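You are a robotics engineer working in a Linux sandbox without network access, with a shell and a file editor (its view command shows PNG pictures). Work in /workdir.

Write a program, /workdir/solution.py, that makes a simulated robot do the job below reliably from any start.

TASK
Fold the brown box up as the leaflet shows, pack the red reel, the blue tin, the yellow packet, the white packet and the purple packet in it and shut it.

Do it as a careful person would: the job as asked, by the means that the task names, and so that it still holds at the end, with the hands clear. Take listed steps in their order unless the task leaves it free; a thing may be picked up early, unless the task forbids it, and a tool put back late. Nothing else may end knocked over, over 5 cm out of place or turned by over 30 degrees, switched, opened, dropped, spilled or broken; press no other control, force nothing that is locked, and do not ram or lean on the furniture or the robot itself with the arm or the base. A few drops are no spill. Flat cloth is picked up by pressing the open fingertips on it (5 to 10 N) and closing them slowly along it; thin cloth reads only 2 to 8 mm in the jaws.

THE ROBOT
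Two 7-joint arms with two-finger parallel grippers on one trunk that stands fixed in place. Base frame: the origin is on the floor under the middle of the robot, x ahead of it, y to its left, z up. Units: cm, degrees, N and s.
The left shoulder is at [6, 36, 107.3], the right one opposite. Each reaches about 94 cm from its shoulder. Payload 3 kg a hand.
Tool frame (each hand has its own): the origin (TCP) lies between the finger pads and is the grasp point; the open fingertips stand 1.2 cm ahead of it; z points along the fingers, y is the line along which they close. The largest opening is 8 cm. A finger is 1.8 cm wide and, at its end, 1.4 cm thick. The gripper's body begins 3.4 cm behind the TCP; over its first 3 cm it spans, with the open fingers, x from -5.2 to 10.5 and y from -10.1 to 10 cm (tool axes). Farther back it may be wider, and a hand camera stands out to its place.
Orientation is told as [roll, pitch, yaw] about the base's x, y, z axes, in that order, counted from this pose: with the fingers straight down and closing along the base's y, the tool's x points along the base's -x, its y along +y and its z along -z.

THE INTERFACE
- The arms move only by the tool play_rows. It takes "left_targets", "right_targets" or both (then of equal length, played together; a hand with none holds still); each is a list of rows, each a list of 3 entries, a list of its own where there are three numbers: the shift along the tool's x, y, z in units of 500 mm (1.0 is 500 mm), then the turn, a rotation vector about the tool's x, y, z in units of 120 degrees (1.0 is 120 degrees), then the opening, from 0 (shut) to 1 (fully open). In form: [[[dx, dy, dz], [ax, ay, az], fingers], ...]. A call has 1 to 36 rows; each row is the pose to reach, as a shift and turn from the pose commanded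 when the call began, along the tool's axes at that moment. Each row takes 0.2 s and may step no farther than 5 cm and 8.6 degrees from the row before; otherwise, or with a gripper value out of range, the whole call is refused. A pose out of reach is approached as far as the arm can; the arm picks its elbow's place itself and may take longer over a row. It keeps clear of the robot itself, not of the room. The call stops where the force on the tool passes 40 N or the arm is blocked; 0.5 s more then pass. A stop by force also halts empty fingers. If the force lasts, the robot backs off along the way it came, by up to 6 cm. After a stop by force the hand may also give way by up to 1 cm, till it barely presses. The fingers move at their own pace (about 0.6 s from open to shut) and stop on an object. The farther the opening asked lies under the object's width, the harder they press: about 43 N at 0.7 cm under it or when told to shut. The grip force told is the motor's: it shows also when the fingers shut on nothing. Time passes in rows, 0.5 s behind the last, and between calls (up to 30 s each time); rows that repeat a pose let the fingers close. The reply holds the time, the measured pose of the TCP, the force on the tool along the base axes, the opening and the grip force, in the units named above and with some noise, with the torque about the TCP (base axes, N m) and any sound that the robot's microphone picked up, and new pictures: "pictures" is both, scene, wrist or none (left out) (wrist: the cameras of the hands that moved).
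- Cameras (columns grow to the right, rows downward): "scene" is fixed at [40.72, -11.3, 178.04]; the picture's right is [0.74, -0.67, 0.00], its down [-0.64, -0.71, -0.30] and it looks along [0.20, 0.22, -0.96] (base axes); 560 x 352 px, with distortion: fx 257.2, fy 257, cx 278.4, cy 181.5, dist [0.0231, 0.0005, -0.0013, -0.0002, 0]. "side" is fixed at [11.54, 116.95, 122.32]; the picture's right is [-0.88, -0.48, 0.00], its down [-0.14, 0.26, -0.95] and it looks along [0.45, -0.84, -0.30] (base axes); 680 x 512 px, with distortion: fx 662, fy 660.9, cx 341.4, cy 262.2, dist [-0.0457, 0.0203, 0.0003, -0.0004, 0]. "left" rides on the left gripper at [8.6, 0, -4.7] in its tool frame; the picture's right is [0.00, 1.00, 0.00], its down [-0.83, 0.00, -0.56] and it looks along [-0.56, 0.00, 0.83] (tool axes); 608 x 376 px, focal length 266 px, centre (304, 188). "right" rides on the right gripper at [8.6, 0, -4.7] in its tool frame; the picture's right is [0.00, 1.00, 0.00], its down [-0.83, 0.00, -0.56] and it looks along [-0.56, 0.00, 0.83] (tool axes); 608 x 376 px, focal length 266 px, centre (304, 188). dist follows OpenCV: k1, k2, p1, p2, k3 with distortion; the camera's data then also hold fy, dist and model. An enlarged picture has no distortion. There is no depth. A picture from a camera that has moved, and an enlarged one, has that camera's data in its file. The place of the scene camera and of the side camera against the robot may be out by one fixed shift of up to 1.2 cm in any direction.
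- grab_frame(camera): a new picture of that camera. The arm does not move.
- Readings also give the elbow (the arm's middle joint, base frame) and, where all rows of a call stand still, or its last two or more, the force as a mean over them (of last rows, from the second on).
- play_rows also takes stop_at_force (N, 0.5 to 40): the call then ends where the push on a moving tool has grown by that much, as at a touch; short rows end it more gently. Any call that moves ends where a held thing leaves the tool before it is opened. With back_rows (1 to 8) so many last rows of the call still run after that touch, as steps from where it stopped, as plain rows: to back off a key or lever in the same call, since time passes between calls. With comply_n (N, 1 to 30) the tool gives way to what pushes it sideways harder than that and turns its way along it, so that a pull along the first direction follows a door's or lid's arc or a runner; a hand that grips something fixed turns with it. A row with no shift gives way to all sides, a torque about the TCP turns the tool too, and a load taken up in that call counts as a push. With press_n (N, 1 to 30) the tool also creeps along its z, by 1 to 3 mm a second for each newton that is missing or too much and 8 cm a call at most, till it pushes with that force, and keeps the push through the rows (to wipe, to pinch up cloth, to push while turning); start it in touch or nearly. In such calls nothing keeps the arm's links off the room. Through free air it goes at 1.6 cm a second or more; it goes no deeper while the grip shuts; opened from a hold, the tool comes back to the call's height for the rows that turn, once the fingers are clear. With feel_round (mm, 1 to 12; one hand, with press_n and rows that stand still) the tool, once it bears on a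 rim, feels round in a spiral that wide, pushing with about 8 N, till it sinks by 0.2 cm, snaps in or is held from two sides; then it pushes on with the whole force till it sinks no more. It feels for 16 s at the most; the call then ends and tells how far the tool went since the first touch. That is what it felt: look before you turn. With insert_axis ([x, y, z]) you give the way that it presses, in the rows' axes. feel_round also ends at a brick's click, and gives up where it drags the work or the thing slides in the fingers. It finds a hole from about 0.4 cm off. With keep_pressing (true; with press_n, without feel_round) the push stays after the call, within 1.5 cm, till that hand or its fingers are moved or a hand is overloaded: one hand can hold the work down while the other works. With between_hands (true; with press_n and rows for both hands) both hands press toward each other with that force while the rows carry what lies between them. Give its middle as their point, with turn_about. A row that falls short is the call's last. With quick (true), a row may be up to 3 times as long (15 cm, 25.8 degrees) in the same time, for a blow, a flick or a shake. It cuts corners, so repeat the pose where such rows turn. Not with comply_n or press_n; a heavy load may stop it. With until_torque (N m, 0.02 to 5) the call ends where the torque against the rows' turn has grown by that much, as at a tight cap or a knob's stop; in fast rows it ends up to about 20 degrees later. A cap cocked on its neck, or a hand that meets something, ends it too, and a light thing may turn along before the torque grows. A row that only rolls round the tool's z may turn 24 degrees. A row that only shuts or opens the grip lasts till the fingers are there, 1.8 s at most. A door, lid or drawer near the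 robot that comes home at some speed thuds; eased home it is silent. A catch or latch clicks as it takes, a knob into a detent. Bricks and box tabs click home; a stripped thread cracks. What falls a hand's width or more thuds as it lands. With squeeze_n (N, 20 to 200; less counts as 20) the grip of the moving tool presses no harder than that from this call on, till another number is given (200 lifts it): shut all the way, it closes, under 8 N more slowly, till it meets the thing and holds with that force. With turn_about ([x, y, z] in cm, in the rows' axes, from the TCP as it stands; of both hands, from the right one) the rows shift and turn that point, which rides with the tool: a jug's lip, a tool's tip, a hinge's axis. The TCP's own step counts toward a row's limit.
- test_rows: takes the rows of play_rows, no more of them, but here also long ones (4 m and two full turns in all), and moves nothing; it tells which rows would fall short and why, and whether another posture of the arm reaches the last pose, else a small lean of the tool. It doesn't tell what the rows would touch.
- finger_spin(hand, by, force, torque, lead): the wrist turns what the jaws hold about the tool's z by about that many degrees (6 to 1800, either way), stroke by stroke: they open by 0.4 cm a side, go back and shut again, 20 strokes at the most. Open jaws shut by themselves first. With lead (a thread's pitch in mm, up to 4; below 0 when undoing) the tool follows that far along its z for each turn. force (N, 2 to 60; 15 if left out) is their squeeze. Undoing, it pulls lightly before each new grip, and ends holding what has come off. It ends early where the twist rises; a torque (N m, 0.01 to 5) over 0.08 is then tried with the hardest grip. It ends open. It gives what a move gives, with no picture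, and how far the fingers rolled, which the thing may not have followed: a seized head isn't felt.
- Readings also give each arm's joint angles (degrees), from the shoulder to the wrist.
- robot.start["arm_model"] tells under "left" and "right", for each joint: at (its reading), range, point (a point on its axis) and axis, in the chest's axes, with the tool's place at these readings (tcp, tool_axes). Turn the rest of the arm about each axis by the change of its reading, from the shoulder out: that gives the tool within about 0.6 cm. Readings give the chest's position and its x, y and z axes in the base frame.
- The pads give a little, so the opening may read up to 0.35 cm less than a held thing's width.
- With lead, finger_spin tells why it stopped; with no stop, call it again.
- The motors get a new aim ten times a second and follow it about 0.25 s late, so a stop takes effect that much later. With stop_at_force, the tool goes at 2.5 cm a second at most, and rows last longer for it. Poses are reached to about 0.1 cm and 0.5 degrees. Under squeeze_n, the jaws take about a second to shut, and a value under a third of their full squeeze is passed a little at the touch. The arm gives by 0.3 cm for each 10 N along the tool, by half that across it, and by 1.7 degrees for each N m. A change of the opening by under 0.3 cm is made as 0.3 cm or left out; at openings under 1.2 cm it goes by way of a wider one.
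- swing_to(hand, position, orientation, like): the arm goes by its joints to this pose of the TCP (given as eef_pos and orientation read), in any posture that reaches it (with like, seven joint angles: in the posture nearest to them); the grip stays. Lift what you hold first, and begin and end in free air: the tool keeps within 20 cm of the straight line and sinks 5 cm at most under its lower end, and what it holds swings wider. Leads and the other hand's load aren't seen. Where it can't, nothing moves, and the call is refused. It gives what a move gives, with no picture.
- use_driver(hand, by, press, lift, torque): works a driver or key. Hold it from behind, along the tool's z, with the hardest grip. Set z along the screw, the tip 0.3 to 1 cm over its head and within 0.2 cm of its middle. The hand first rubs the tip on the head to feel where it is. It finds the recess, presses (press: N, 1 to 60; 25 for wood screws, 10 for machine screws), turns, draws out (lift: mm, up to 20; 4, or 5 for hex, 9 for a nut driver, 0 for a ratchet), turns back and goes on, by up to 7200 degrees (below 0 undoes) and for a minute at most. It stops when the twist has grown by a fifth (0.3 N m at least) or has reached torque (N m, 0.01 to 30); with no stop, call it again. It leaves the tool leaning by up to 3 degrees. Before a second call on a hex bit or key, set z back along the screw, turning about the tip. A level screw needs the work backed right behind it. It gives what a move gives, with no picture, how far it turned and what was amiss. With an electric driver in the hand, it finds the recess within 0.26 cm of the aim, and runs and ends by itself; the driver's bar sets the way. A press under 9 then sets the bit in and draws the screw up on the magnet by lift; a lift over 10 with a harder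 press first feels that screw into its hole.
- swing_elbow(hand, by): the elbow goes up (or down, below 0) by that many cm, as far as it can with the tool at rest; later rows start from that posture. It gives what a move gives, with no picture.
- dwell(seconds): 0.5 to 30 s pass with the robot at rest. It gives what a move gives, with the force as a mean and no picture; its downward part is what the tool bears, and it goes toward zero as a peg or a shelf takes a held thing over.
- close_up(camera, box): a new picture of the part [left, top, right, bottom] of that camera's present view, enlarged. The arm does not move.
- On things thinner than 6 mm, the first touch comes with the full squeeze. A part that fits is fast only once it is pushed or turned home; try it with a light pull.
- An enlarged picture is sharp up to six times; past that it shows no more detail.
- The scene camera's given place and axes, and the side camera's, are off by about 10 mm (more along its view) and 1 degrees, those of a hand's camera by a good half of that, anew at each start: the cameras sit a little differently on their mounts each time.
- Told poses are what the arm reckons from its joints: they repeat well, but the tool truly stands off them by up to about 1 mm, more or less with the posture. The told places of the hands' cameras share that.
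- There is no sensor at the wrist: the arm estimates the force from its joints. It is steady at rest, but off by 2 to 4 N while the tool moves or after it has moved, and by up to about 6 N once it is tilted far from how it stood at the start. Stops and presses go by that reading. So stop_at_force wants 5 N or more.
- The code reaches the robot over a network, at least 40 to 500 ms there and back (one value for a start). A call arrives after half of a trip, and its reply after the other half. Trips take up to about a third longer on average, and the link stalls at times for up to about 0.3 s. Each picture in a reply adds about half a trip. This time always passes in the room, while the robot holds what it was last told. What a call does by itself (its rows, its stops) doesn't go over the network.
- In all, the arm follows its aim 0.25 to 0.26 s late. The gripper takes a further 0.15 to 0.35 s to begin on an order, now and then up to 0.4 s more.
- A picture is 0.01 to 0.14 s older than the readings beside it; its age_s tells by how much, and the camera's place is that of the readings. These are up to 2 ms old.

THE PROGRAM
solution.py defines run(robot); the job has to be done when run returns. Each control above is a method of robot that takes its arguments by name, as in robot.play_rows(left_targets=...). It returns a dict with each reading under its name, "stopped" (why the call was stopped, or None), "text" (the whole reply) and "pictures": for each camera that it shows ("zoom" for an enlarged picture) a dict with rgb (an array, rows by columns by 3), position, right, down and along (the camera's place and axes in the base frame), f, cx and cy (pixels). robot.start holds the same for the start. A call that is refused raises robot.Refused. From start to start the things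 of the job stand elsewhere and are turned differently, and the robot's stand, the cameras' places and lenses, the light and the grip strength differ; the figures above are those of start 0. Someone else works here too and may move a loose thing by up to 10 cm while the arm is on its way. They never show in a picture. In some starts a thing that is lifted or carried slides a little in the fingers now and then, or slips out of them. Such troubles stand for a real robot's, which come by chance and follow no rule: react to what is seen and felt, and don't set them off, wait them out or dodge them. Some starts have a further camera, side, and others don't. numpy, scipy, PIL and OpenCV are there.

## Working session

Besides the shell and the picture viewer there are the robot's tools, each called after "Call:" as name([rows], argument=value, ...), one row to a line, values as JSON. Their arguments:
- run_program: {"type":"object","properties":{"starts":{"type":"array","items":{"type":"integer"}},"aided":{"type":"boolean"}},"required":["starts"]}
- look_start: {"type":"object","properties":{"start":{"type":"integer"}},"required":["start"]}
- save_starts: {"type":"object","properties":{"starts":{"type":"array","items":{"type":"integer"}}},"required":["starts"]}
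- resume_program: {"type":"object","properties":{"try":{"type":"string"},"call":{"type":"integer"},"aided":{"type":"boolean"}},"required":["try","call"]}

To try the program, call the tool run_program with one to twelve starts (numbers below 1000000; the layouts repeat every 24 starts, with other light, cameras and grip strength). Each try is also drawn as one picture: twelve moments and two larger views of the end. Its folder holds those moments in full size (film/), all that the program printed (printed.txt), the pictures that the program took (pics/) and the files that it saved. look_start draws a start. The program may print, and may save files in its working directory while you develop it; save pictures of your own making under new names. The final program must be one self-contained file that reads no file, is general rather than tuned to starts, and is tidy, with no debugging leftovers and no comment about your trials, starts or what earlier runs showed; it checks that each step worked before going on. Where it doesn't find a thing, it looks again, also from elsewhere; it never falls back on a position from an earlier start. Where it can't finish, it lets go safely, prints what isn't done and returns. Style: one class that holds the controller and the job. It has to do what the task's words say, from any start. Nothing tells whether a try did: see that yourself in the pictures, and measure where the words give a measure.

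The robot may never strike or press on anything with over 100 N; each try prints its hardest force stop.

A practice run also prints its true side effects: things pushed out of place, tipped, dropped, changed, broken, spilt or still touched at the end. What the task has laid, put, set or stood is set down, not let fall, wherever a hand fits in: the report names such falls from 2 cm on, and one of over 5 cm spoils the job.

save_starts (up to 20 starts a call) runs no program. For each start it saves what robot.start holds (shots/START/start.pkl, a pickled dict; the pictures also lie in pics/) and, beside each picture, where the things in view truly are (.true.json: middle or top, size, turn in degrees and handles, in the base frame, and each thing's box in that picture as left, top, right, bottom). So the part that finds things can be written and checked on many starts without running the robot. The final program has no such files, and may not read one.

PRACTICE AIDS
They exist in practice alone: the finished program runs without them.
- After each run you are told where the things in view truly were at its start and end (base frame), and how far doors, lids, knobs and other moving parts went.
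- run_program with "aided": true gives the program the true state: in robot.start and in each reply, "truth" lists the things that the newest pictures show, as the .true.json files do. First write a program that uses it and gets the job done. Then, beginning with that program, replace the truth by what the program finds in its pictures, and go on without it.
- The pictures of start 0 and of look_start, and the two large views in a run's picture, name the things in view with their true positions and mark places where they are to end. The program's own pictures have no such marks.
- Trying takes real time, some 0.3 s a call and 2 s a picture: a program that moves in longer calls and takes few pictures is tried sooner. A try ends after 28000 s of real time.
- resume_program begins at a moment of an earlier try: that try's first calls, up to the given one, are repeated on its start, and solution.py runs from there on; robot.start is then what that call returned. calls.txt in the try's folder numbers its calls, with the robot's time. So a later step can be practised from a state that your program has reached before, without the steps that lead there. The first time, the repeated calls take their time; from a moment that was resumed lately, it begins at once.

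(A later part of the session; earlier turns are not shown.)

```bash
cd /workdir && cat dev/src/10_head.py dev/src/20_motion.py
```

```text
"""Folds the mailer box, packs five small things into it and shuts it.

Lengths are in cm and angles in degrees. The box frame has its origin on the table under the
middle of the box's floor, +y toward the lid and +x toward the robot once the blank is laid out.
A pose is a tuple (TCP position, tool axes, opening) in the base frame; None in a waypoint keeps
that entry as it is.
"""
from contextlib import suppress
from functools import partial

import cv2
import numpy as np
from scipy import ndimage
from scipy.optimize import least_squares
from scipy.spatial.transform import Rotation

X, Y, Z = np.eye(3)
DOWN = np.diag([-1.0, 1.0, -1.0])
HANDS = {"left": 1, "right": -1}

# Points of the tool: between the fingertips, their edge away from the camera, and toward it.
TIP, TOE, HEEL = (0, 0, 1.2), (-0.9, 0, 1.2), (0.9, 0, 1.2)
FINGER = 1.18

# Colours as (log red/green, log blue/green): the table's own, the others relative to it.
TABLE = (-0.18, -0.2)
CARD = (0.38, -0.12)

# Things to pack: colour, length, width, height, round.
ITEMS = {
    "yellow packet": ((0.37, -1.0), 7.0, 3.8, 1.8, False),
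    "purple packet": ((0.48, 0.65), 7.8, 3.4, 1.8, False),
    "white packet": ((0.21, 0.13), 6.4, 5.0, 1.7, False),
    "red reel": ((1.0, 0.15), 5.2, 5.2, 1.9, True),
    "blue tin": ((-0.1, 0.55), 5.3, 5.3, 1.9, True),
}

# For each thing: where it is lowered into the box, along which axis the fingers close on it
# there, and how far it is then shifted aside to leave room for the fingers round the next one.
SLOTS = {
    "red reel": ((-4.2, 4.5), X, 0),
    "blue tin": ((4.2, 4.5), X, 0),
    "yellow packet": ((5.1, -2.8), X, 0),
    "white packet": ((0, -1.7), Y, 1.2),
    "purple packet": ((-5.3, -2.8), X, 0),
}

THICK = 0.3
MIDDLE = (0, 7.4, 0)
# The working place of the box: its floor's middle lies this far in from the edge, at this y.
INSET, LATERAL = 4.0, 2.0
CELL = 0.25
# The length of a row that ends in a touch.
PRESSING = 0.18
# The least score at which a thing counts as seen. In a wide search, much else looks white.
SEEN, SEEN_WHITE = 0.33, 0.56


def vec(*values):
    return np.array(values, float)


def unit(v):
    return np.asarray(v, float) / np.linalg.norm(v)


def sin(angle):
    return np.sin(np.radians(angle))


def cos(angle):
    return np.cos(np.radians(angle))


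def wrap(angle, period=360):
    return (angle + period / 2) % period - period / 2


def heading(v):
    return np.degrees(np.arctan2(v[1], v[0]))


def level(angle):
    return vec(cos(angle), sin(angle), 0)


def raised(out, angle):
    """The level direction `out`, swung up by an angle."""
    return cos(angle) * out + sin(angle) * Z


def sweep(start, end, step=8):
    return np.linspace(start, end, int(abs(end - start) / step) + 2)[1:]


def turn(axis, angle):
    return Rotation.from_rotvec(unit(axis) * angle, degrees=True).as_matrix()


def aim(camera, lean=0, toward=None):
    """Tool axes with the fingers down, the camera on the given side and the wrist leaning."""
    x = unit(camera)
    upright = np.column_stack([x, np.cross(x, Z), -Z])
    return turn(np.cross(Z, x if toward is None else toward), lean) @ upright


def attitude(hand, axes):
    """Tool axes as (lean about x, lean about y, yaw), the yaw within that hand's range."""
    axis = np.cross(Z, -axes[:, 2])
    size = max(np.linalg.norm(axis), 1e-9)
    lean = axis / size * np.degrees(np.arctan2(size, -axes[2, 2]))
    upright = Rotation.from_rotvec(-lean, degrees=True).as_matrix() @ axes @ DOWN
    middle = -75 * HANDS[hand]
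    return vec(*lean[:2], middle + wrap(heading(upright[:, 0]) - middle))


def blend(hand, start, end, share):
    """The pose part of the way between two poses."""
    first, last = attitude(hand, start[1]), attitude(hand, end[1])
    *lean, yaw = first + share * (last - first)
    axes = Rotation.from_rotvec([*lean, 0], degrees=True).as_matrix() @ turn(Z, yaw) @ DOWN
    return start[0] + share * (end[0] - start[0]), axes, start[2] + share * (end[2] - start[2])


def largest(mask):
    """The largest connected part of a mask."""
    labels, _ = ndimage.label(mask)
    return mask & (labels == np.bincount(labels[mask], minlength=1).argmax())


def blank_panels():
    """The blank's panels as name: (parent, hinge point, direction from the hinge, outline)."""
    def across(*rows):
        return [(x, y) for x, y in rows] + [(-x, y) for x, y in rows[::-1]]

    panels = {
        "floor": (None, (0, 8.65), -Y, across((10.15, -8.65), (10.15, 8.65))),
        "front": ("floor", (0, -8.65), -Y, across((10.3, -8.65), (10.3, -13.96))),
        "rim": ("front", (0, -13.96), -Y, across((9.9, -13.96), (9.9, -14.63))),
        "inner": ("rim", (0, -14.63), -Y, across((9.9, -14.63), (9.55, -19.7))),
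        "back": ("floor", (0, 8.65), Y, across((10.15, 8.65), (10.15, 13.95))),
        "lid": ("back", (0, 13.95), Y, across((9.75, 13.95), (9.75, 30.25))),
        "flap": ("lid", (0, 30.25), Y, across((9.25, 30.25), (8.05, 34.8))),
    }
    side = [(10.15, -8.35), (15.45, -8.35), (15.45, 8.35), (10.15, 8.35)]
    ear = [(10.45, 8.31), (15.25, 8.31), (15.25, 12.4), (14.25, 14.25), (10.45, 14.25)]
    tab = [(4.0, -19.7), (7.2, -19.7), (7.2, -20.0), (4.0, -20.0)]
    wing = [(9.75, 14.7), (10.5, 14.85), (11.5, 15.45), (12.4, 16.4), (13.4, 18.0),
            (14.2, 19.6), (14.2, 27.95), (9.75, 29.65)]
    for end, sx in (("near", 1), ("far", -1)):
        panels[f"{end} side"] = ("floor", (10.15 * sx, 0), sx * X, np.array(side) * (sx, 1))
        panels[f"{end} tab"] = ("inner", (0, -19.7), -Y, np.array(tab) * (sx, 1))
        panels[f"{end} wing"] = ("lid", (9.7 * sx, 0), sx * X, np.array(wing) * (sx, 1))
        for wall, sy in (("front", -1), ("back", 1)):
            panels[f"{end} {wall} ear"] = (f"{end} side", (0, 8.31 * sy), sy * Y,
                                           np.array(ear) * (sx, sy))
    return panels


PANELS = blank_panels()


def solids(angles):
    """The corners of each panel in the box frame, with its hinges at the given angles."""
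    frames, corners = {}, {}
    for name, (parent, hinge, out, outline) in PANELS.items():
        axes, origin = frames.get(parent, (np.eye(3), np.zeros(3)))
        if angles.get(name):
            pivot = vec(*hinge, THICK / 2)
            fold = turn(np.cross(out, Z), angles[name])
            axes, origin = axes @ fold, origin + axes @ (pivot - fold @ pivot)
        frames[name] = axes, origin
        flat = np.array([(x, y, z) for z in (0, THICK) for x, y in outline])
        corners[name] = flat @ axes.T + origin
    return corners


class BoxPacker:
    """The controller and the job."""

    def __init__(self, robot):
        self.robot = robot
        self.reading = robot.start
        self.arms = robot.start["arm_model"]
        self.clicked = False
        self.carrying = None
        self.goal = {hand: (*self.measured(hand), robot.start[f"{hand}_width"]) for hand in HANDS}
        self.mounts = {camera: np.zeros(6) for camera in ("scene", *HANDS)}
        self.tints = {camera: vec(*TABLE) for camera in self.mounts}
        self.table = None
        self.edge = None
        self.ground = None
        self.leaflet = None
        self.box = None
        self.angles = {}
        self.unfinished = None
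        self.items = {}

    # ---------------------------------------------------------------- frames

    def box_axes(self):
        return turn(Z, self.box[2])

    def to_base(self, points, box=None):
        x, y, yaw = self.box if box is None else box
        return np.asarray(points) @ turn(Z, yaw).T + (x, y, self.table)

    def to_box(self, points):
        return (np.asarray(points) - (*self.box[:2], self.table)) @ self.box_axes()

    def overhang(self, y):
        """The x of the table's edge in the box frame, at that y."""
        return (self.edge - self.box[0] + y * sin(self.box[2])) / cos(self.box[2])

    def pose(self, point, axes, opening=None, at=TIP):
        """The pose that puts the tool's point `at` on a point of the box frame."""
        return self.to_base(np.asarray(point) - axes @ at), self.box_axes() @ axes, opening

    def measured(self, hand):
        angles = Rotation.from_euler("xyz", self.reading[f"{hand}_orientation"], degrees=True)
        return vec(*self.reading[f"{hand}_eef_pos"]), angles.as_matrix() @ DOWN

    # ---------------------------------------------------------------- moving

    def call(self, control, **arguments):
        reply = getattr(self.robot, control)(**arguments)
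        self.reading = {**self.reading, **reply}
        self.clicked |= "click" in reply["text"]
        return reply

    def wait(self, seconds):
        self.call("dwell", seconds=seconds)

    def plan_rows(self, paths, step):
        """Splits the hands' waypoints into rows, which slow down toward the last waypoint."""
        now, rows = {hand: self.goal[hand] for hand in paths}, []
        count = max(map(len, paths.values()))
        for index in range(count):
            aims = {hand: tuple(old if new is None else new
                                for new, old in zip(path[min(index, len(path) - 1)], now[hand]))
                    for hand, path in paths.items()}
            way = max(np.linalg.norm(aims[h][0] - now[h][0]) for h in paths)
            twist = max(np.linalg.norm(attitude(h, aims[h][1]) - attitude(h, now[h][1]))
                        for h in paths)
            parts = max(1, int(np.ceil(max(way / step, twist / 7.5) - 1e-6)))
            tail = [0.0]
            if index == count - 1 and way / parts > 1:
                for stride in (0.25, 0.55, 1.0, 1.6, 2.4):
                    if stride < way / parts and tail[-1] * way + stride < way - 0.3:
                        tail.append(tail[-1] + stride / way)
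            steady = np.linspace(0, 1 - tail[-1], int(np.ceil(parts * (1 - tail[-1]))) + 1)
            for share in (*steady[1:-1], *(1 - np.array(tail[::-1]))):
                rows.append({hand: blend(hand, now[hand], aims[hand], share) for hand in paths})
            now = aims
        return rows

    def take_stand(self, *hands):
        """Counts further moves from where the hands really are."""
        for hand in hands:
            self.goal[hand] = (*self.measured(hand), self.goal[hand][2])

    def relative(self, hand, pose):
        """A pose as a row of play_rows."""
        position, axes, _ = self.goal[hand]
        twist = Rotation.from_matrix(axes.T @ pose[1]).as_rotvec(degrees=True)
        return [((pose[0] - position) @ axes / 50).tolist(), (twist / 120).tolist(),
                float(np.clip(pose[2] / 8, 0, 1))]

    def move(self, paths, step=3.0, hold=0, partly=False, **options):
        """Takes the hands through their waypoints together, and tells if it ended early.

        It may do so at a touch that was asked for, or with `partly` at the end of the arm's reach.
        """
        rows = self.plan_rows(paths, step)
        rows += rows[-1:] * hold
        for first in range(0, len(rows), 36):
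            batch = rows[first:first + 36]
            targets = {f"{hand}_targets": [self.relative(hand, row[hand]) for row in batch]
                       for hand in paths}
            reply = self.call("play_rows", **targets, **options)
            self.goal.update(batch[-1])
            short = "out of reach" in reply["text"] or "robot's body" in reply["text"]
            if not (short or reply["stopped"]):
                continue
            self.take_stand(*(HANDS if "commanded pose" in reply["text"] else paths))
            if "held thing" in reply["text"] and not short:
                if self.carrying:
                    self.carrying = None
                    raise RuntimeError("the thing slipped out of the fingers")
                for hand in paths:
                    self.goal[hand] = (*self.measured(hand), reply[f"{hand}_width"])
                return self.move({hand: [rows[-1][hand]] for hand in paths}, step, hold, **options)
            if not (partly if short else "stop_at_force" in options):
                raise RuntimeError("a pose is out of reach" if short else "a hand was stopped")
            return True
        return False

    def go(self, hand, *poses, **options):
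        return self.move({hand: poses}, **options)

    def grip(self, hand, opening, **options):
        self.go(hand, (None, None, opening), hold=4, **options)

    def above(self, pose, height=12):
        """The pose, lifted so that its TCP is at least that high over the table."""
        return vec(*pose[0][:2], max(pose[0][2], self.table + height)), pose[1], pose[2]

    def lift(self, *hands, height=12, step=3.0):
        self.move({hand: [self.above(self.goal[hand], height)] for hand in hands}, step)

    def travel(self, height=12, **poses):
        """Takes the hands up, round by their own sides, and down to the poses."""
        paths = {}
        for hand, pose in poses.items():
            far = np.linalg.norm((pose[0] - self.goal[hand][0])[:2]) > 8
            clear = max(height, 26 * (far and self.angles.get("back", 0) % 90 > 0))
            start, end = self.above(self.goal[hand], clear), self.above(pose, clear)
            middle, side = blend(hand, start, end, 0.5), HANDS[hand]
            if np.linalg.norm(attitude(hand, start[1]) - attitude(hand, end[1])) > 40:
                middle[0][1] += side * np.clip(17 - side * (middle[0][1] - self.box[1]), 0, 13)
            paths[hand] = [start, middle, end]
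        for hand in poses:
            if self.elbow_angle(hand, self.reading[f"{hand}_joint angles"]) < -10:
                self.move({each: path[:1] for each, path in paths.items()})
                self.spread_elbow(hand)
        short = self.move(paths, step=4, partly=True)
        for hand in poses:
            if short:
                self.swing(hand, paths[hand][-1])
            else:
                self.spread_elbow(hand)
        if short or any(pose[0][2] < self.goal[hand][0][2] - 0.1 for hand, pose in poses.items()):
            self.move({hand: [pose] for hand, pose in poses.items()})

    # ---------------------------------------------------------------- the arms' posture

    def shoulder(self, hand):
        return np.add(self.reading["chest position"], self.arms[hand]["point"][0])

    def linkage(self, hand, joints):
        """The TCP, the tool's axes and the joints' places at the given joint angles."""
        arm = self.arms[hand]
        axes, origin, points = np.eye(3), vec(*self.reading["chest position"]), []
        for axis, point, change in zip(arm["axis"], np.array(arm["point"]),
                                       np.subtract(joints, arm["at"])):
            points.append(axes @ point + origin)
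            bend = turn(axis, change)
            axes, origin = axes @ bend, origin + axes @ (point - bend @ point)
        return axes @ arm["tcp"] + origin, axes @ np.transpose(arm["tool_axes"]), points

    def elbow_angle(self, hand, joints):
        """How far the elbow is swung outward from straight up."""
        _, shoulder, _, elbow, wrist, *_ = self.linkage(hand, joints)[2]
        along, upper = unit(wrist - shoulder), elbow - shoulder
        left = unit(np.cross(Z, along))
        return HANDS[hand] * heading((upper @ np.cross(along, left), upper @ left))

    def posture(self, hand, pose):
        """Joint angles for a pose, with the elbow outward and so clear of the other arm.

        The shoulder has two ways to one posture. The one that reaches farther forward is taken,
        unless the tool would stray far on the way to it.
        """
        joints = self.reading[f"{hand}_joint angles"]
        low, high = np.transpose(self.arms[hand]["range"])
        line = np.linspace(self.measured(hand)[0], pose[0], 7)

        def misses(trial):
            tcp, tool, _ = self.linkage(hand, trial)
            twist = Rotation.from_matrix(tool @ pose[1].T).as_rotvec(degrees=True)
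            return [*(tcp - pose[0]), *(twist / 2), (self.elbow_angle(hand, trial) - 30) / 10]

        def straying(target):
            way = [self.linkage(hand, trial)[0] for trial in np.linspace(joints, target, 7)]
            return np.linalg.norm(way - line, axis=1).max()

        def solve(seed, lowest):
            return least_squares(misses, np.clip(seed, lowest + 6, high - 6),
                                 bounds=(lowest + 5, high - 5), max_nfev=40)

        forward = solve([-80, 35, 90, joints[3], -45, *joints[5:]], low * (np.arange(7) != 1))
        return min(forward, solve(joints, low),
                   key=lambda option: (option.cost > 1, max(straying(option.x), 18))).x

    def swing(self, hand, pose):
        orientation = Rotation.from_matrix(pose[1] @ DOWN).as_euler("xyz", degrees=True)
        self.call("swing_to", hand=hand, position=pose[0].tolist(),
                  orientation=orientation.tolist(), like=self.posture(hand, pose).tolist())
        self.take_stand(hand)

    def spread_elbow(self, hand):
        joints = self.reading[f"{hand}_joint angles"]
        if not (12 < self.elbow_angle(hand, joints) < 55 and joints[1] > 0):
            with suppress(self.robot.Refused):
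                self.swing(hand, self.goal[hand])
```

```bash
cd /workdir && cat dev/src/30_vision.py dev/src/35_items.py; cat dev/dump.py dev/build.py
```

```text
    # ---------------------------------------------------------------- pictures

    def develop(self, camera, picture):
        """Adds to a picture its colours relative to the table's."""
        rgb = cv2.GaussianBlur(picture["rgb"].astype(np.float32), (0, 0), 0.7)
        log = np.log(rgb + 6)
        chroma = log[..., [0, 2]] - log[..., [1]]
        sample = chroma[::3, ::3][log[::3, ::3, 1] > 3.8]
        tint = self.tints[camera]
        for radius in (0.13, 0.1, 0.07, 0.05):
            near = sample[np.linalg.norm(sample - tint, axis=1) < radius]
            if len(near) > 0.02 * len(sample):
                tint = np.median(near, axis=0)
        self.tints[camera] = tint
        chroma = (chroma - tint).astype(np.float32)
        warmth = rgb[..., 0] - np.exp(tint[0] - tint[1] + 0.05) * rgb[..., 2]
        card = (np.linalg.norm(chroma - CARD, axis=2) < 0.14) & (log[..., 1] > 3.0)
        colours = [thing[0] for thing in ITEMS.values()] + list(np.outer((0, 0.5, 1), CARD))
        kind = np.argmin([np.sum((chroma - colour) ** 2, axis=2) for colour in colours], axis=0)
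        shade = np.log(cv2.GaussianBlur(rgb.mean(axis=2), (0, 0), 1) + 10)
        picture = dict(picture, camera=camera, chroma=chroma, kind=kind,
                       slope=np.dstack(np.gradient(shade)[::-1]),
                       warmth=warmth.astype(np.float32), card=card.astype(np.float32),
                       axes=np.column_stack([picture[k] for k in ("right", "down", "along")]))
        picture["hidden"] = self.silhouette(picture, self.fingers(camera)) > 0
        picture["card"][picture["hidden"]] = np.nan
        return picture

    def fingers(self, camera):
        """The corners of the fingers that a camera has before it."""
        if camera not in HANDS:
            return []
        (position, axes), half = self.measured(camera), self.reading[f"{camera}_width"] / 2
        finger = np.array([(x, half + y, z) for x in (-1.3, 1.3)
                           for y, z in ((-0.4, 1.6), (1.7, 1.6), (3, -0.6), (3, -3), (-0.4, -3))])
        return [finger * (1, side, 1) @ axes.T + position for side in (1, -1)]

    def snap(self, *cameras):
        return [self.develop(camera, self.call("grab_frame", camera=camera)["pictures"][camera])
                for camera in cameras]

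    def project(self, picture, points, mount=None):
        mount = self.mounts[picture["camera"]] if mount is None else mount
        tilt = Rotation.from_rotvec(mount[3:], degrees=True).as_matrix()
        local = ((points - picture["position"]) @ picture["axes"] - mount[:3]) @ tilt
        depth = np.maximum(local[..., 2], 1.0)
        x, y = local[..., 0] / depth, local[..., 1] / depth
        if picture.get("dist") is not None:
            k1, k2, p1, p2, k3 = picture["dist"]
            r = x * x + y * y
            gain = 1 + k1 * r + k2 * r ** 2 + k3 * r ** 3
            x, y = (x * gain + 2 * p1 * x * y + p2 * (r + 2 * x * x),
                    y * gain + p1 * (r + 2 * y * y) + 2 * p2 * x * y)
        return np.stack([picture["cx"] + picture["f"] * x,
                         picture["cy"] + picture.get("fy", picture["f"]) * y], axis=-1)

    @staticmethod
    def sample(image, pixels, outside=np.nan):
        return cv2.remap(image, pixels.astype(np.float32), None, cv2.INTER_LINEAR,
                         borderValue=(outside,) * 4)

    def top_view(self, picture, image, grid, height, outside=np.nan):
        """An image of the picture as it lies on a level plane, at the grid's points."""
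        points = np.dstack([grid, np.full(grid.shape[:2], height)])
        return self.sample(image, self.project(picture, points), outside)

    def off_colour(self, picture, grid):
        """How far the colour at the grid's points is from the table's."""
        return np.linalg.norm(self.top_view(picture, picture["chroma"], grid, self.table), axis=2)

    @staticmethod
    def grid(x0=25, x1=120, y0=-85, y1=85, cell=CELL):
        return np.dstack(np.meshgrid(np.arange(x0, x1, cell), np.arange(y0, y1, cell),
                                     indexing="ij"))

    def silhouette(self, picture, bodies):
        mask = np.zeros(picture["card"].shape, np.uint8)
        for corners in bodies:
            hull = cv2.convexHull(np.int32(np.clip(self.project(picture, corners), -3e3, 3e3) * 8))
            cv2.fillConvexPoly(mask, hull, 1, shift=3)
        return mask.astype(np.float32)

    # ---------------------------------------------------------------- finding the box

    def outline(self, picture, trusted, reach):
        """Points on the box's outline, with their normals and places as found in the picture."""
        bodies = solids(self.angles)
        mask = self.silhouette(picture, [self.to_base(c) for c in bodies.values()])
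        points, normals = [], []
        for name in trusted:
            pixels = self.project(picture, self.to_base(bodies[name]))
            hull = cv2.convexHull(pixels.astype(np.float32), returnPoints=False).ravel()
            for a, b in zip(hull, np.roll(hull, -1)):
                along = pixels[b] - pixels[a]
                count = int(min(np.linalg.norm(along), 400) / 4)
                normal = unit((along[1], -along[0])) if count else None
                for share in (np.arange(count) + 0.5) / max(count, 1):
                    points.append(bodies[name][a] + share * (bodies[name][b] - bodies[name][a]))
                    normals.append(normal)
        if not points:
            return np.zeros((0, 3)), np.zeros((0, 2)), np.zeros((0, 2))
        points, normals = np.array(points), np.array(normals)
        pixels = self.project(picture, self.to_base(points))
        steps = np.arange(-reach - 4, reach + 4.1, 0.5)
        rays = pixels[:, None] + steps[:, None] * normals[:, None]
        free = self.sample(mask, rays[:, (steps >= 2) & (steps <= 6)]).max(axis=1) < 0.5
        slope = -np.gradient(ndimage.gaussian_filter1d(self.sample(picture["warmth"], rays), 1.5),
                             axis=1)
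        card = self.sample(picture["card"], rays)
        fits = (card[:, :-16] + card[:, 2:-14] > 1) & (card[:, 14:-2] + card[:, 16:] < 1)
        score = np.nan_to_num(slope[:, 8:-8] * fits)
        best = score.argmax(axis=1) + 8
        rows = np.arange(len(points))
        before, peak, after = (slope[rows, best + k] for k in (-1, 0, 1))
        keep = free & (score.max(axis=1) > 1) & (peak >= before) & (peak > after)
        shift = 0.25 * (after - before)[keep] / (2 * peak - before - after)[keep]
        found = pixels[keep] + (steps[best[keep]] + shift)[:, None] * normals[keep]
        return points[keep], normals[keep], found

    def fit_box(self, pictures, trusted, reaches=(20, 10, 5, 3), calibrate=False):
        """Fits the box's place to its outline; returns how many points agree with the fit.

        To calibrate, the cameras' places on their mounts are fitted too.
        """
        cameras = sorted({p["camera"] for p in pictures}) if calibrate else []
        spread = np.ravel([[1.0 if camera == "scene" else 0.5] * 6 for camera in cameras])

        def misses(values):
            mounts = {**self.mounts, **dict(zip(cameras, values[3:].reshape(-1, 6)))}
            out = [0.5 * values[3:] / spread]
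            for picture, (points, normals, found) in zip(pictures, marks):
                pixels = self.project(picture, self.to_base(points, values[:3]),
                                      mounts[picture["camera"]])
                out.append(np.sum(normals * (pixels - found), axis=1))
            return np.concatenate(out)

        for reach in reaches:
            marks = [self.outline(picture, trusted, reach) for picture in pictures]
            if sum(len(mark[0]) for mark in marks) < 20:
                return 0
            start = np.concatenate([self.box, *(self.mounts[camera] for camera in cameras)])
            result = least_squares(misses, start, loss="cauchy", f_scale=reach / 5, max_nfev=25)
            self.box = result.x[:3]
            self.mounts.update(zip(cameras, result.x[3:].reshape(-1, 6)))
        return int(np.sum(np.abs(result.fun) < 1.0))

    def measure(self, name, pictures, most):
        """The angle at which a panel agrees best with the card and the edges in the pictures."""
        _, hinge, out, outline = PANELS[name]
        free = (np.array(outline) - hinge) @ out[:2] > 0.5
        edges = np.flatnonzero(free | np.roll(free, -1))
        pictures = [picture for picture in pictures if picture["camera"] in HANDS]

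        def score(angle):
            bodies = solids({**self.angles, name: angle})
            corners = bodies[name].reshape(2, -1, 3).mean(axis=0)
            area, contrast = 0, []
            for picture in pictures:
                mask = self.silhouette(picture, [self.to_base(c) for c in bodies.values()])
                area += np.nansum(mask * (picture["card"] - 0.5))
                for ends in zip(corners[edges], np.roll(corners, -1, axis=0)[edges]):
                    count = int(3 * np.linalg.norm(ends[1] - ends[0])) + 2
                    pixels = self.project(picture, self.to_base(np.linspace(*ends, count)))
                    normal = unit((pixels[-1] - pixels[0] + 1e-6)[::-1] * (1, -1))
                    rays = pixels[:, None] + np.arange(-2, 3)[:, None] * normal
                    slope = np.nan_to_num(self.sample(picture["slope"], rays)) @ normal
                    contrast.extend(np.minimum(np.abs(slope).max(axis=1) / 0.03, 1))
            return area / 400 + np.mean(contrast)

        return max(range(0, most, 4), key=score)

    def search_box(self, pictures, guess):
        """The box's rough place, even if it has been pushed some way."""
        grid, margin, options = self.grid(cell=1), 14, []
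        seen = [np.pad(np.nan_to_num(self.top_view(p, p["card"], grid, self.table) - 0.4), margin)
                for p in pictures]
        for twist in range(-40, 41, 4):
            box = guess + (0, 0, twist)
            bodies = [self.to_base(corners, box) for corners in solids(self.angles).values()]
            shapes = [self.top_view(p, self.silhouette(p, bodies), grid, self.table, 0)
                      for p in pictures]
            score = sum(cv2.matchTemplate(*pair, cv2.TM_CCORR) for pair in zip(seen, shapes))
            shift = np.subtract(np.unravel_index(score.argmax(), score.shape), margin)
            options.append((score.max(), box + (*shift, 0)))
        return max(options, key=lambda option: option[0])[1]

    def spot_blank(self, picture):
        """Finds the flat blank, and by its size the table's height, without any first guess."""
        cell, plane = 0.5, self.reading["chest position"][2] - 30
        grid, depth = self.grid(10, 130, -80, 80, cell), picture["position"][2] - plane
        seen = ndimage.binary_opening(self.top_view(picture, picture["card"], grid, plane, 0) > 0.5)
        blob = ndimage.binary_fill_holes(largest(ndimage.binary_closing(seen)))
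        if not blob.any():
            return False
        model_grid = self.grid(-16, 16, -21, 36, cell)
        model = np.zeros(model_grid.shape[:2], np.uint8)
        for *_, outline in PANELS.values():
            cv2.fillConvexPoly(model, np.int32((outline - model_grid[0, 0])[:, ::-1] / cell * 8),
                               1, shift=3)
        shape = model_grid[ndimage.binary_erosion(model) > 0]
        scale = np.sqrt((len(shape) + model.sum()) / 2 / blob.sum())
        middle, below = grid[blob].mean(axis=0), picture["position"][:2]

        def overlap(yaw):
            points = middle + (shape - shape.mean(axis=0)) @ turn(Z, yaw)[:2, :2].T / scale
            return ndimage.map_coordinates(blob, ((points - grid[0, 0]) / cell).T, order=0).mean()

        yaw = max(range(360), key=overlap)
        origin = below + (middle - below) * scale - turn(Z, yaw)[:2, :2] @ shape.mean(axis=0)
        self.box, self.table = vec(*origin, yaw), picture["position"][2] - depth * scale
        return overlap(yaw) > 0.9 and 0.6 < scale < 1.8

    def find_edge(self, pictures):
        """The x of the table's near edge."""
        grid, starts = self.grid(25, 75, -50, 50), []
        for picture in pictures:
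            off = self.off_colour(picture, grid)
            green = ndimage.binary_opening(off < 0.12, np.ones((9, 1)))
            first = green.argmax(axis=0)
            columns = np.flatnonzero(first > 4)
            columns = columns[np.isfinite(off[first[columns] - 4, columns])]
            starts.extend(grid[first[columns], columns, 0] - CELL / 2)
        starts = np.array(starts)
        support = np.abs(starts[:, None] - starts) < 0.4
        return float(starts[support[support.sum(axis=1).argmax()]].mean())

    # ---------------------------------------------------------------- finding the things

    @staticmethod
    def covers(name, place, points, grow=0):
        """Which of the points a thing covers when it lies at (x, y, yaw)."""
        _, length, width, _, is_round = ITEMS[name]
        local = np.abs((points - place[:2]) @ turn(Z, place[2])[:2, :2])
        if is_round:
            return np.linalg.norm(local, axis=-1) < length / 2 + grow
        return (local[..., 0] < length / 2 + grow) & (local[..., 1] < width / 2 + grow)

    def likeness(self, name, pictures, grid, bottom):
        """How much each point of the grid looks like the thing, at its foot and at its top."""
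        total, weights = 0, 1e-9
        for picture in pictures:
            kind = picture["kind"]
            image = np.where(kind == list(ITEMS).index(name), 1.0, 0.45 * (kind < len(ITEMS)))
            image = np.where(picture["hidden"], np.nan, image).astype(np.float32)
            view = np.minimum(*(self.top_view(picture, image, grid, bottom + height)
                                for height in (0, ITEMS[name][3])))
            offset = np.dstack([grid, np.full(view.shape, bottom)]) - picture["position"]
            weight = np.isfinite(view) / np.sum(offset ** 2, axis=2)
            total, weights = total + weight * np.nan_to_num(view), weights + weight
        return (total / weights).astype(np.float32)

    def match(self, name, pictures, grid, allowed, bottom=0, step=15):
        """The thing's best place (x, y, yaw) on the allowed part of a grid, and its score.

        Where another thing is known to lie, the score counts less.
        """
        for other in set(self.items) - {name}:
            allowed = allowed * (1 - 0.4 * self.covers(other, self.items[other], grid, 0.5))
        cell = grid[1, 0, 0] - grid[0, 0, 0]
        reach = cell * np.ceil(5.5 / cell)
        around = self.grid(-reach, reach + cell / 2, -reach, reach + cell / 2, cell)
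        likeness = cv2.GaussianBlur(self.likeness(name, pictures, grid, self.table + bottom),
                                    (0, 0), 0.3 / cell)
        best = (-1, None)
        for yaw in range(0, 1 if ITEMS[name][4] else 180, step):
            inside = self.covers(name, (0, 0, yaw), around)
            ring = self.covers(name, (0, 0, yaw), around, 1) & ~inside
            score = allowed * cv2.filter2D(likeness, -1, inside / inside.sum() - ring / ring.sum())
            if score.max() > best[0]:
                best = score.max(), vec(*grid[np.unravel_index(score.argmax(), score.shape)], yaw)
        return best

    def find_items(self, names, pictures):
        """Looks for the named things all over the table, the surest ones first."""
        grid = self.grid()
        allowed = ndimage.binary_erosion(self.ground & ~self.leaflet, iterations=4)
        allowed &= np.min([np.linalg.norm(grid - self.shoulder(hand)[:2], axis=2)
                           for hand in HANDS], axis=0) < 93
        names = list(names)
        for name in names:
            self.items.pop(name, None)
        while names:
            found = {name: self.match(name, pictures, grid, allowed) for name in names}
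            name = max(names, key=lambda n: found[n][0])
            score, place = found[name]
            if score > (SEEN_WHITE if "white" in name else SEEN):
                self.items[name] = place
            names.remove(name)

    def refine_item(self, name, pictures, radius, bottom=0):
        """Measures a thing's place again, near where it was; tells whether it is there."""
        x, y, _ = self.items[name]
        grid = self.grid(x - radius - 6, x + radius + 6, y - radius - 6, y + radius + 6, 0.1)
        allowed = np.linalg.norm(grid - (x, y), axis=2) < radius
        score, place = self.match(name, pictures, grid, allowed, bottom, step=2)
        if score > SEEN:
            self.items[name] = place
        return score > SEEN

    def map_table(self, pictures):
        """Maps where the table's top is, and where the leaflet stands on it."""
        grid = self.grid()
        green = np.zeros(grid.shape[:2], bool)
        for picture in pictures:
            green |= ndimage.binary_opening(self.off_colour(picture, grid) < 0.1, iterations=3)
        top = (green | self.shadow([self.box], grid, 1.5)) & (grid[..., 0] > self.edge)
        top = cv2.morphologyEx(top.astype(np.uint8), cv2.MORPH_CLOSE, np.ones((37, 37))) > 0
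        self.ground = largest(top)
        span = self.ground[grid[:, 0, 0] < self.edge + 25].mean(axis=0) > 0.15
        behind = ~self.ground & span & (grid[..., 0] > self.edge + 25)
        self.leaflet = largest(ndimage.binary_opening(behind, np.ones((25, 25))))

    def shadow(self, boxes, grid, grow=0, height=0):
        """Which points of a grid lie under panels of that height, the box at any of the places."""
        cell, mask = grid[1, 0, 0] - grid[0, 0, 0], np.zeros(grid.shape[:2], np.uint8)
        for corners in solids(self.angles).values():
            for box in boxes if corners[:, 2].max() > height else ():
                cells = (self.to_base(corners, box)[:, :2] - grid[0, 0])[:, ::-1] / cell
                cv2.fillConvexPoly(mask, cv2.convexHull(np.int32(cells * 8)), 1, shift=3)
        return ndimage.distance_transform_edt(mask == 0) * cell <= grow
import pickle,json,sys,glob
s=int(sys.argv[1])
d=pickle.load(open(f'shots/{s}/start.pkl','rb'))
for k,v in d.items():
    if k=='pictures':
        for c,p in v.items(): print(c,{a:(b if a!='rgb' else b.shape) for a,b in p.items()})
    else: print(k,':',v)
T={}
for f in glob.glob(f'shots/{s}/pics/*.true.json'):
    for t in json.load(open(f))['things']:
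        t.pop('box',None);T[t['name']]=t
for t in T.values(): print(t)
#!/usr/bin/env python3
"""build.py [final | key=value ...]: first= last= trace=a,b dump=0 guard=0 resume=run:index extra=file"""
import sys,glob,zlib,base64,pickle
src=''.join(open(f).read() for f in sorted(glob.glob('/workdir/dev/src/*.py')))
if 'final' not in sys.argv:
    o=dict(a.split('=') for a in sys.argv[1:]); state=None; first=int(o.get('first',0))
    if 'resume' in o:
        r,i=o['resume'].split(':'); raw=open(f'/workdir/runs/{r}/state{int(i):02d}.pkl','rb').read(); n,first,_=pickle.loads(raw); print('resume',r,'call',n); state=base64.b64encode(zlib.compress(raw)).decode()
    src+=open('/workdir/dev/wrap.py').read()+f"FIRST,LAST,TRACE,DUMP,GUARD={first},{o.get('last')},{[t for t in o.get('trace','').split(',') if t]},{o.get('dump',1)},{o.get('guard',0)}\nSTATE={state!r}\n"
    if 'extra' in o: src+=open(o['extra']).read()
open('/workdir/solution.py','w').write(src); compile(src,'solution.py','exec')
```

```bash
cd /workdir && cat dev/src/40_layout.py
```

```text
    # ---------------------------------------------------------------- looking about

    def park(self, *hands):
        """Takes hands out to the sides, from where their cameras overlook the table."""
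        height, paths = self.reading["chest position"][2] - 5, {}
        for hand in hands:
            side = HANDS[hand]
            paths[hand] = [(np.maximum(self.goal[hand][0], (-np.inf, -np.inf, height)), None, None),
                           (vec(48, 58 * side, height), aim(vec(-1, -0.6 * side, 0)), 8)]
        short = self.move(paths, step=4, partly=True)
        for hand in hands:
            if short:
                self.swing(hand, paths[hand][-1])
            self.spread_elbow(hand)

    def survey(self):
        """Finds the blank, the table and the things, and calibrates the cameras on the blank."""
        self.park(*HANDS)
        pictures = self.snap("scene", *HANDS)
        if not self.spot_blank(pictures[0]):
            self.go("left", (vec(60, 5, self.goal["left"][0][2] + 25), aim(-X, -30), 8))
            if not self.spot_blank(self.snap("left")[0]):
                raise RuntimeError("the blank is nowhere to be seen")
            self.park("left")
        self.feel_table()
        middle = np.clip(self.to_base(MIDDLE), (55, -10, 0), (68, 8, np.inf))
        for dx, dy, height, camera, lean in ((0, 21, 26, 90, 0), (2, 22, 22, 60, -8),
                                             (-6, 19, 20, 135, 16), (-10, 22, 24, 180, -18)):
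            with suppress(RuntimeError):
                self.move({hand: [(middle + (dx, side * dy, height),
                                   aim(level(side * camera), lean), 8)]
                           for hand, side in HANDS.items()}, step=4)
            pictures += self.snap(*HANDS)
        if self.fit_box(pictures, PANELS, (30, 20, 10, 5, 3, 3), calibrate=True) < 300:
            raise RuntimeError("the blank's outline can't be made out")
        self.edge = self.find_edge(pictures[3:7])
        self.map_table(pictures)
        self.find_items(ITEMS, pictures)
        for name in ITEMS:
            if name not in self.items:
                self.search_item(name)

    def feel_table(self):
        """Touches the blank's floor, which gives the table's height exactly."""
        hand = "left" if self.box[1] > 0 else "right"
        axes = aim(HANDS[hand] * Y) @ turn(Z, self.box[2])
        self.travel(**{hand: self.pose(5 * Z, axes, 0)})
        if not self.go(hand, self.pose(-5 * Z, axes), step=0.4, stop_at_force=8):
            raise RuntimeError("the table can't be felt")
        self.table = self.measured(hand)[0][2] - TIP[2] - THICK
        self.lift(hand)

    def search_item(self, name):
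        """Looks for a thing from one place after another."""
        for x, y, camera in ((0, 0, 0), (25, 35, 180), (8, 42, 90), (22, 26, 90)):
            if y:
                self.travel(**{hand: (vec(min(self.edge + x, 72), side * y, self.table + 24),
                                      aim(level(side * camera)), 8)
                               for hand, side in HANDS.items()})
            else:
                self.park(*HANDS)
            self.find_items([name], self.snap("scene", *HANDS))
            if name in self.items:
                return
        raise RuntimeError(f"the {name} is nowhere to be seen")

    def stances(self):
        """The hinge angles for each way the box may lie: on its floor, or tilted onto its lid.

        Without the flat flap's edge in view, a change of tilt can't be told from a shift.
        """
        if "floor" not in self.angles:
            return [self.angles]
        tilts = [self.angles["back"]] if "flap" in self.angles else np.arange(32, 49, 0.5)
        return [{**self.angles, "floor": 0},
                *({**self.angles, "floor": tilt, "back": tilt} for tilt in tilts)]

    def look(self):
        """Takes the hands to either end of the box, and finds the box again in their pictures."""
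        guess, known, stances = self.box, (self.box, self.angles), self.stances()
        for _ in range(2):
            middle = self.to_base(MIDDLE, guess)
            self.travel(**{hand: (middle + (2, 23 * side, 22), aim(side * Y), 8)
                           for hand, side in HANDS.items()})
            pictures, fits = self.snap("scene", *HANDS), []
            for rough in (guess, self.search_box(pictures, guess)):
                for self.angles in stances:
                    self.box = rough
                    fits.append((self.fit_box(pictures, self.trusted()), self.box, self.angles))
            support, self.box, self.angles = max(fits, key=lambda fit: fit[0])
            if support > 60:
                return pictures
            self.box, self.angles = known
            self.park(*HANDS)
            guess = self.search_box(self.snap("scene", *HANDS), self.box)
        raise RuntimeError("the box can't be made out")

    def trusted(self):
        """The panels that lie flat or are locked in place."""
        names, sure = [], (0, 90, self.angles.get("floor", 0))
        for name, (parent, *_) in PANELS.items():
            if self.angles.get(name, 0) in sure and (parent is None or parent in names):
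                names.append(name)
        return names

    # ---------------------------------------------------------------- dragging the blank

    def route(self):
        """The box's way to its working place, where it overhangs the edge, as legs of places."""
        twist = wrap(120 - self.box[2]) + 60
        count = max(1, int(np.ceil(abs(twist) / 45)))
        stops = [vec(*self.to_base(MIDDLE)[:2], self.box[2])]
        stops += [vec(self.edge + (INSET if leg == count else 8), LATERAL - MIDDLE[1],
                      self.box[2] + twist * leg / count) for leg in range(1, count + 1)]
        return [[place - turn(Z, place[2]) @ MIDDLE
                 for place in np.linspace(start, start + 1.05 * (end - start), 9)]
                for start, end in zip(stops, stops[1:])]

    def drag(self, places):
        """Presses on the card with both hands and draws it through the places."""
        spots = [(x, y, THICK) for x in range(-6, 5, 2) for y in range(17, 28, 2)]
        spots += [(x, 0 if self.angles.get("front") else -17, THICK) for x in (-4, 0, 4)]
        if not self.angles:
            spots += [(x, y, THICK) for x in range(-13, 14, 2) for y in range(-12, 13, 2)]
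        spots = np.array(spots, float)
        tracks = np.array([self.to_base(spots, place) for place in places])
        middle = np.mean([self.to_base(MIDDLE, place) for place in places], axis=0)
        chosen = {}
        for hand, side in HANDS.items():
            reach = np.linalg.norm((tracks - self.shoulder(hand))[..., :2], axis=2).max(axis=0)
            offset = tracks.mean(axis=0) - middle
            merit = -abs(side * offset[:, 1] - 16) - 0.5 * abs(offset[:, 0] - 1)
            usable = (tracks[..., 0].min(axis=0) > self.edge + 3) & (reach < 77)
            chosen[hand] = spots[np.argmax(merit - 100 * ~usable)]
        apart = (chosen["left"] - chosen["right"]) * (1, 1, 0)

        def pressing(hand, depth):
            return self.pose(chosen[hand] - depth * Z, aim(HANDS[hand] * apart, 8), 0, HEEL)

        self.travel(**{hand: pressing(hand, -1) for hand in HANDS})
        self.move({hand: [pressing(hand, 0.45)] for hand in HANDS}, step=PRESSING, hold=1)
        paths = {hand: [] for hand in HANDS}
        for self.box in places:
            for hand in HANDS:
                paths[hand].append(pressing(hand, 0.45))
        self.move(paths, step=0.9, hold=1)
        self.lift(*HANDS)

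    def rock(self, tilt):
        """Takes the box by its front wall, and draws it to its working place at that tilt."""
        def astride(angle, height=2.4, opening=None):
            hinge, swing = vec(0, 8.65, 0), turn(-X, angle)
            return self.pose(hinge + swing @ ((0, -8.3, height) - hinge), swing @ aim(X), opening)

        start, place, way = self.angles.get("floor", 0), self.box, []
        self.park("left")
        self.travel(right=astride(start, 8, 4))
        self.go("right", astride(start), step=0.8, hold=1)
        self.go("right", (None, None, 0), hold=7, squeeze_n=20)
        if self.reading["right_width"] < 0.5:
            raise RuntimeError("the front wall isn't in the fingers")
        change = (self.edge + INSET - place[0], LATERAL - place[1], wrap(180 - place[2]))
        for share in np.linspace(0, 1, 8):
            self.box = place + share * np.array(change)
            way.append(astride(start + share * (tilt - start)))
        self.go("right", *way, step=1, hold=1)
        self.grip("right", 4)
        self.go("right", astride(tilt, 8), step=1.2)

    def lay_out(self, panel="floor"):
        """Brings the box to its working place. For the lid's own panels it lies on the lid."""
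        on_lid = PANELS[panel][0] == "lid"
        for _ in range(10):
            askew = max(abs(self.overhang(y) - INSET) for y in (-10, 33))
            if (askew < 1.2 and cos(self.box[2]) < -0.9 and abs(self.box[1] - LATERAL) < 2
                    and bool(self.angles.get("floor")) == on_lid):
                return
            route = self.route()
            swept = self.shadow([place for leg in route for place in leg], self.grid(cell=1), 5)
            for name in self.by_nearness():
                if self.under(name, swept):
                    self.stow(name, swept | self.work_area())
            if self.angles.get("front") == 90:
                self.rock(self.angles["back"] if on_lid else 0)
            else:
                self.drag(route[0])
            self.look()
        raise RuntimeError("the box can't be drawn to the table's edge")

    # ---------------------------------------------------------------- sliding the things

    def hand_for(self, name):
        return "left" if self.items[name][1] > -3 or self.inside(name) else "right"

    def by_nearness(self):
        """The things, those that are farthest from the middle of the table first."""
        return sorted(self.items, key=lambda name: -abs(self.items[name][1]))

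    def under(self, name, area):
        """Whether a thing's middle lies in an area, given on a grid of 1 cm."""
        row, column = np.round(self.items[name][:2] - self.grid()[0, 0]).astype(int)
        return area[row, column]

    def work_area(self):
        """Where a thing's middle may not lie while the hands work on the box."""
        x, y = np.moveaxis(self.grid(cell=1) - (self.edge + INSET, LATERAL), 2, 0)
        return (((-41 < y) & (y < 25) & (x < 21)) | ((-48 < y) & (y < 35) & (x < 8))
                | ((-27 < y) & (y < 8)))

    def clearances(self, name):
        """For each point of the table, how far a thing there would be from all that matters."""
        grid, step = self.grid(cell=1), int(1 / CELL)
        others = np.zeros(grid.shape[:2], bool)
        for other in set(self.items) - {name}:
            others |= self.covers(other, self.items[other], grid)
        free = {"rim": self.ground[::step, ::step], "leaflet": ~self.leaflet[::step, ::step],
                "box": ~self.shadow([self.box], grid), "others": ~others,
                "walls": ~self.shadow([self.box], grid, height=4)}
        gaps = {key: ndimage.distance_transform_edt(mask) for key, mask in free.items()}
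        gaps["shoulder"] = np.linalg.norm(grid - self.shoulder(self.hand_for(name))[:2], axis=2)
        return gaps

    def handy(self, name, spare=0):
        """Where on the table a thing can be gripped from above."""
        gaps = self.clearances(name)
        return ((gaps["shoulder"] < 77 - spare) & (gaps["leaflet"] > 10 + spare)
                & (gaps["walls"] > 9 + spare) & (gaps["box"] > 2 + spare)
                & (gaps["others"] > 5 + spare) & (gaps["rim"] > 2 + 2 * spare))

    def way_out(self, name, taken):
        """The shortest way past all else to a handy place outside the taken area."""
        gaps = self.clearances(name)
        cost = 1 + sum(np.maximum(5.5 - gaps[key], 0) ** 2 for key in ("rim", "box", "others"))
        cost += np.maximum(8 - gaps["leaflet"], 0) + np.maximum(gaps["shoulder"] - 82, 0)
        distance = np.where(self.handy(name, 2.5) & ~ndimage.binary_dilation(taken, iterations=2),
                            0, np.inf)
        plus = ndimage.generate_binary_structure(2, 1)
        for _ in range(80):
            straight = ndimage.minimum_filter(distance, footprint=plus) + cost
            slanted = ndimage.minimum_filter(distance, 3) + 1.4 * cost
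            distance = np.minimum.reduce([distance, straight, slanted])
        origin = self.grid()[0, 0]
        cells = [np.round(self.items[name][:2] - origin).astype(int)]
        if np.isinf(distance[tuple(cells[0])]):
            raise RuntimeError(f"there is no room for the {name}")
        while distance[tuple(cells[-1])] > 0:
            row, column = cells[-1]
            near = distance[row - 1:row + 2, column - 1:column + 2]
            cells.append(cells[-1] + np.unravel_index(near.argmin(), near.shape) - 1)
        way = ndimage.uniform_filter1d(np.array(cells, float), 3, axis=0, mode="nearest")
        return self.items[name][:2] + way - way[0]

    def home_in(self, name, hand, pose):
        """Hovers over a thing till it lies where the hand's camera last saw it."""
        for _ in range(5):
            expected = self.items[name].copy()
            self.travel(10, **{hand: self.above(pose(expected), 10)})
            if not self.refine_item(name, self.snap(hand), 12):
                return False
            if np.linalg.norm((self.items[name] - expected)[:2]) < 1.5:
                return True
        return False

    def slide(self, name, hand, plan):
        """Presses a fingertip on a thing and draws it along the planned way, if it is there.

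        Behind the folded box the hand is turned round, or its camera would come down on the card.
        """
        def on_top(place, depth=0.25):
            inward = self.shoulder(hand)[:2] - place[:2]
            reach = np.linalg.norm(inward)
            point = vec(*(place[:2] + inward / reach * np.clip(reach - 85, 0, 1.2)), top - depth)
            axes = aim(X if behind else -X, lean, vec(*inward, 0))
            return point - axes @ (TOE if behind else HEEL), axes, 0

        x, y = self.spot(name)
        behind = self.angles and -24 < x < 0 and -11 < y < 31
        farthest = np.linalg.norm(plan() - self.shoulder(hand)[:2], axis=1).max()
        top, lean = self.table + ITEMS[name][3], np.clip(2.6 * (farthest - 74), 6, 31)
        if not self.home_in(name, hand, on_top):
            expected = self.items[name]
            self.search_item(name)
            if np.linalg.norm((self.items[name] - expected)[:2]) > 2:
                return
            self.park(*HANDS)
            self.travel(10, **{hand: self.above(on_top(self.items[name]), 10)})
        way = plan()
        self.go(hand, self.above(on_top(way[0]), 10))
        if self.go(hand, on_top(way[0], -1), step=0.5, stop_at_force=8):
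            top += self.goal[hand][0][2] - on_top(way[0], 0.2)[0][2]
        self.go(hand, on_top(way[0]), step=PRESSING, hold=1)
        self.go(hand, *map(on_top, way), step=0.3, hold=1, stop_at_force=20)
        self.lift(hand, height=10)
        self.items[name][:2] = way[-1]
        if not self.refine_item(name, self.snap(hand), 12):
            self.search_item(name)

    def stow(self, name, taken):
        """Slides a thing out of the taken area, to where it can be picked up."""
        for _ in range(4):
            if self.under(name, self.handy(name) & ~taken):
                return
            hand = self.hand_for(name)
            self.park(*(set(HANDS) - {hand}))
            self.slide(name, hand, partial(self.way_out, name, taken))
        raise RuntimeError(f"the {name} can't be slid out of the way")
```

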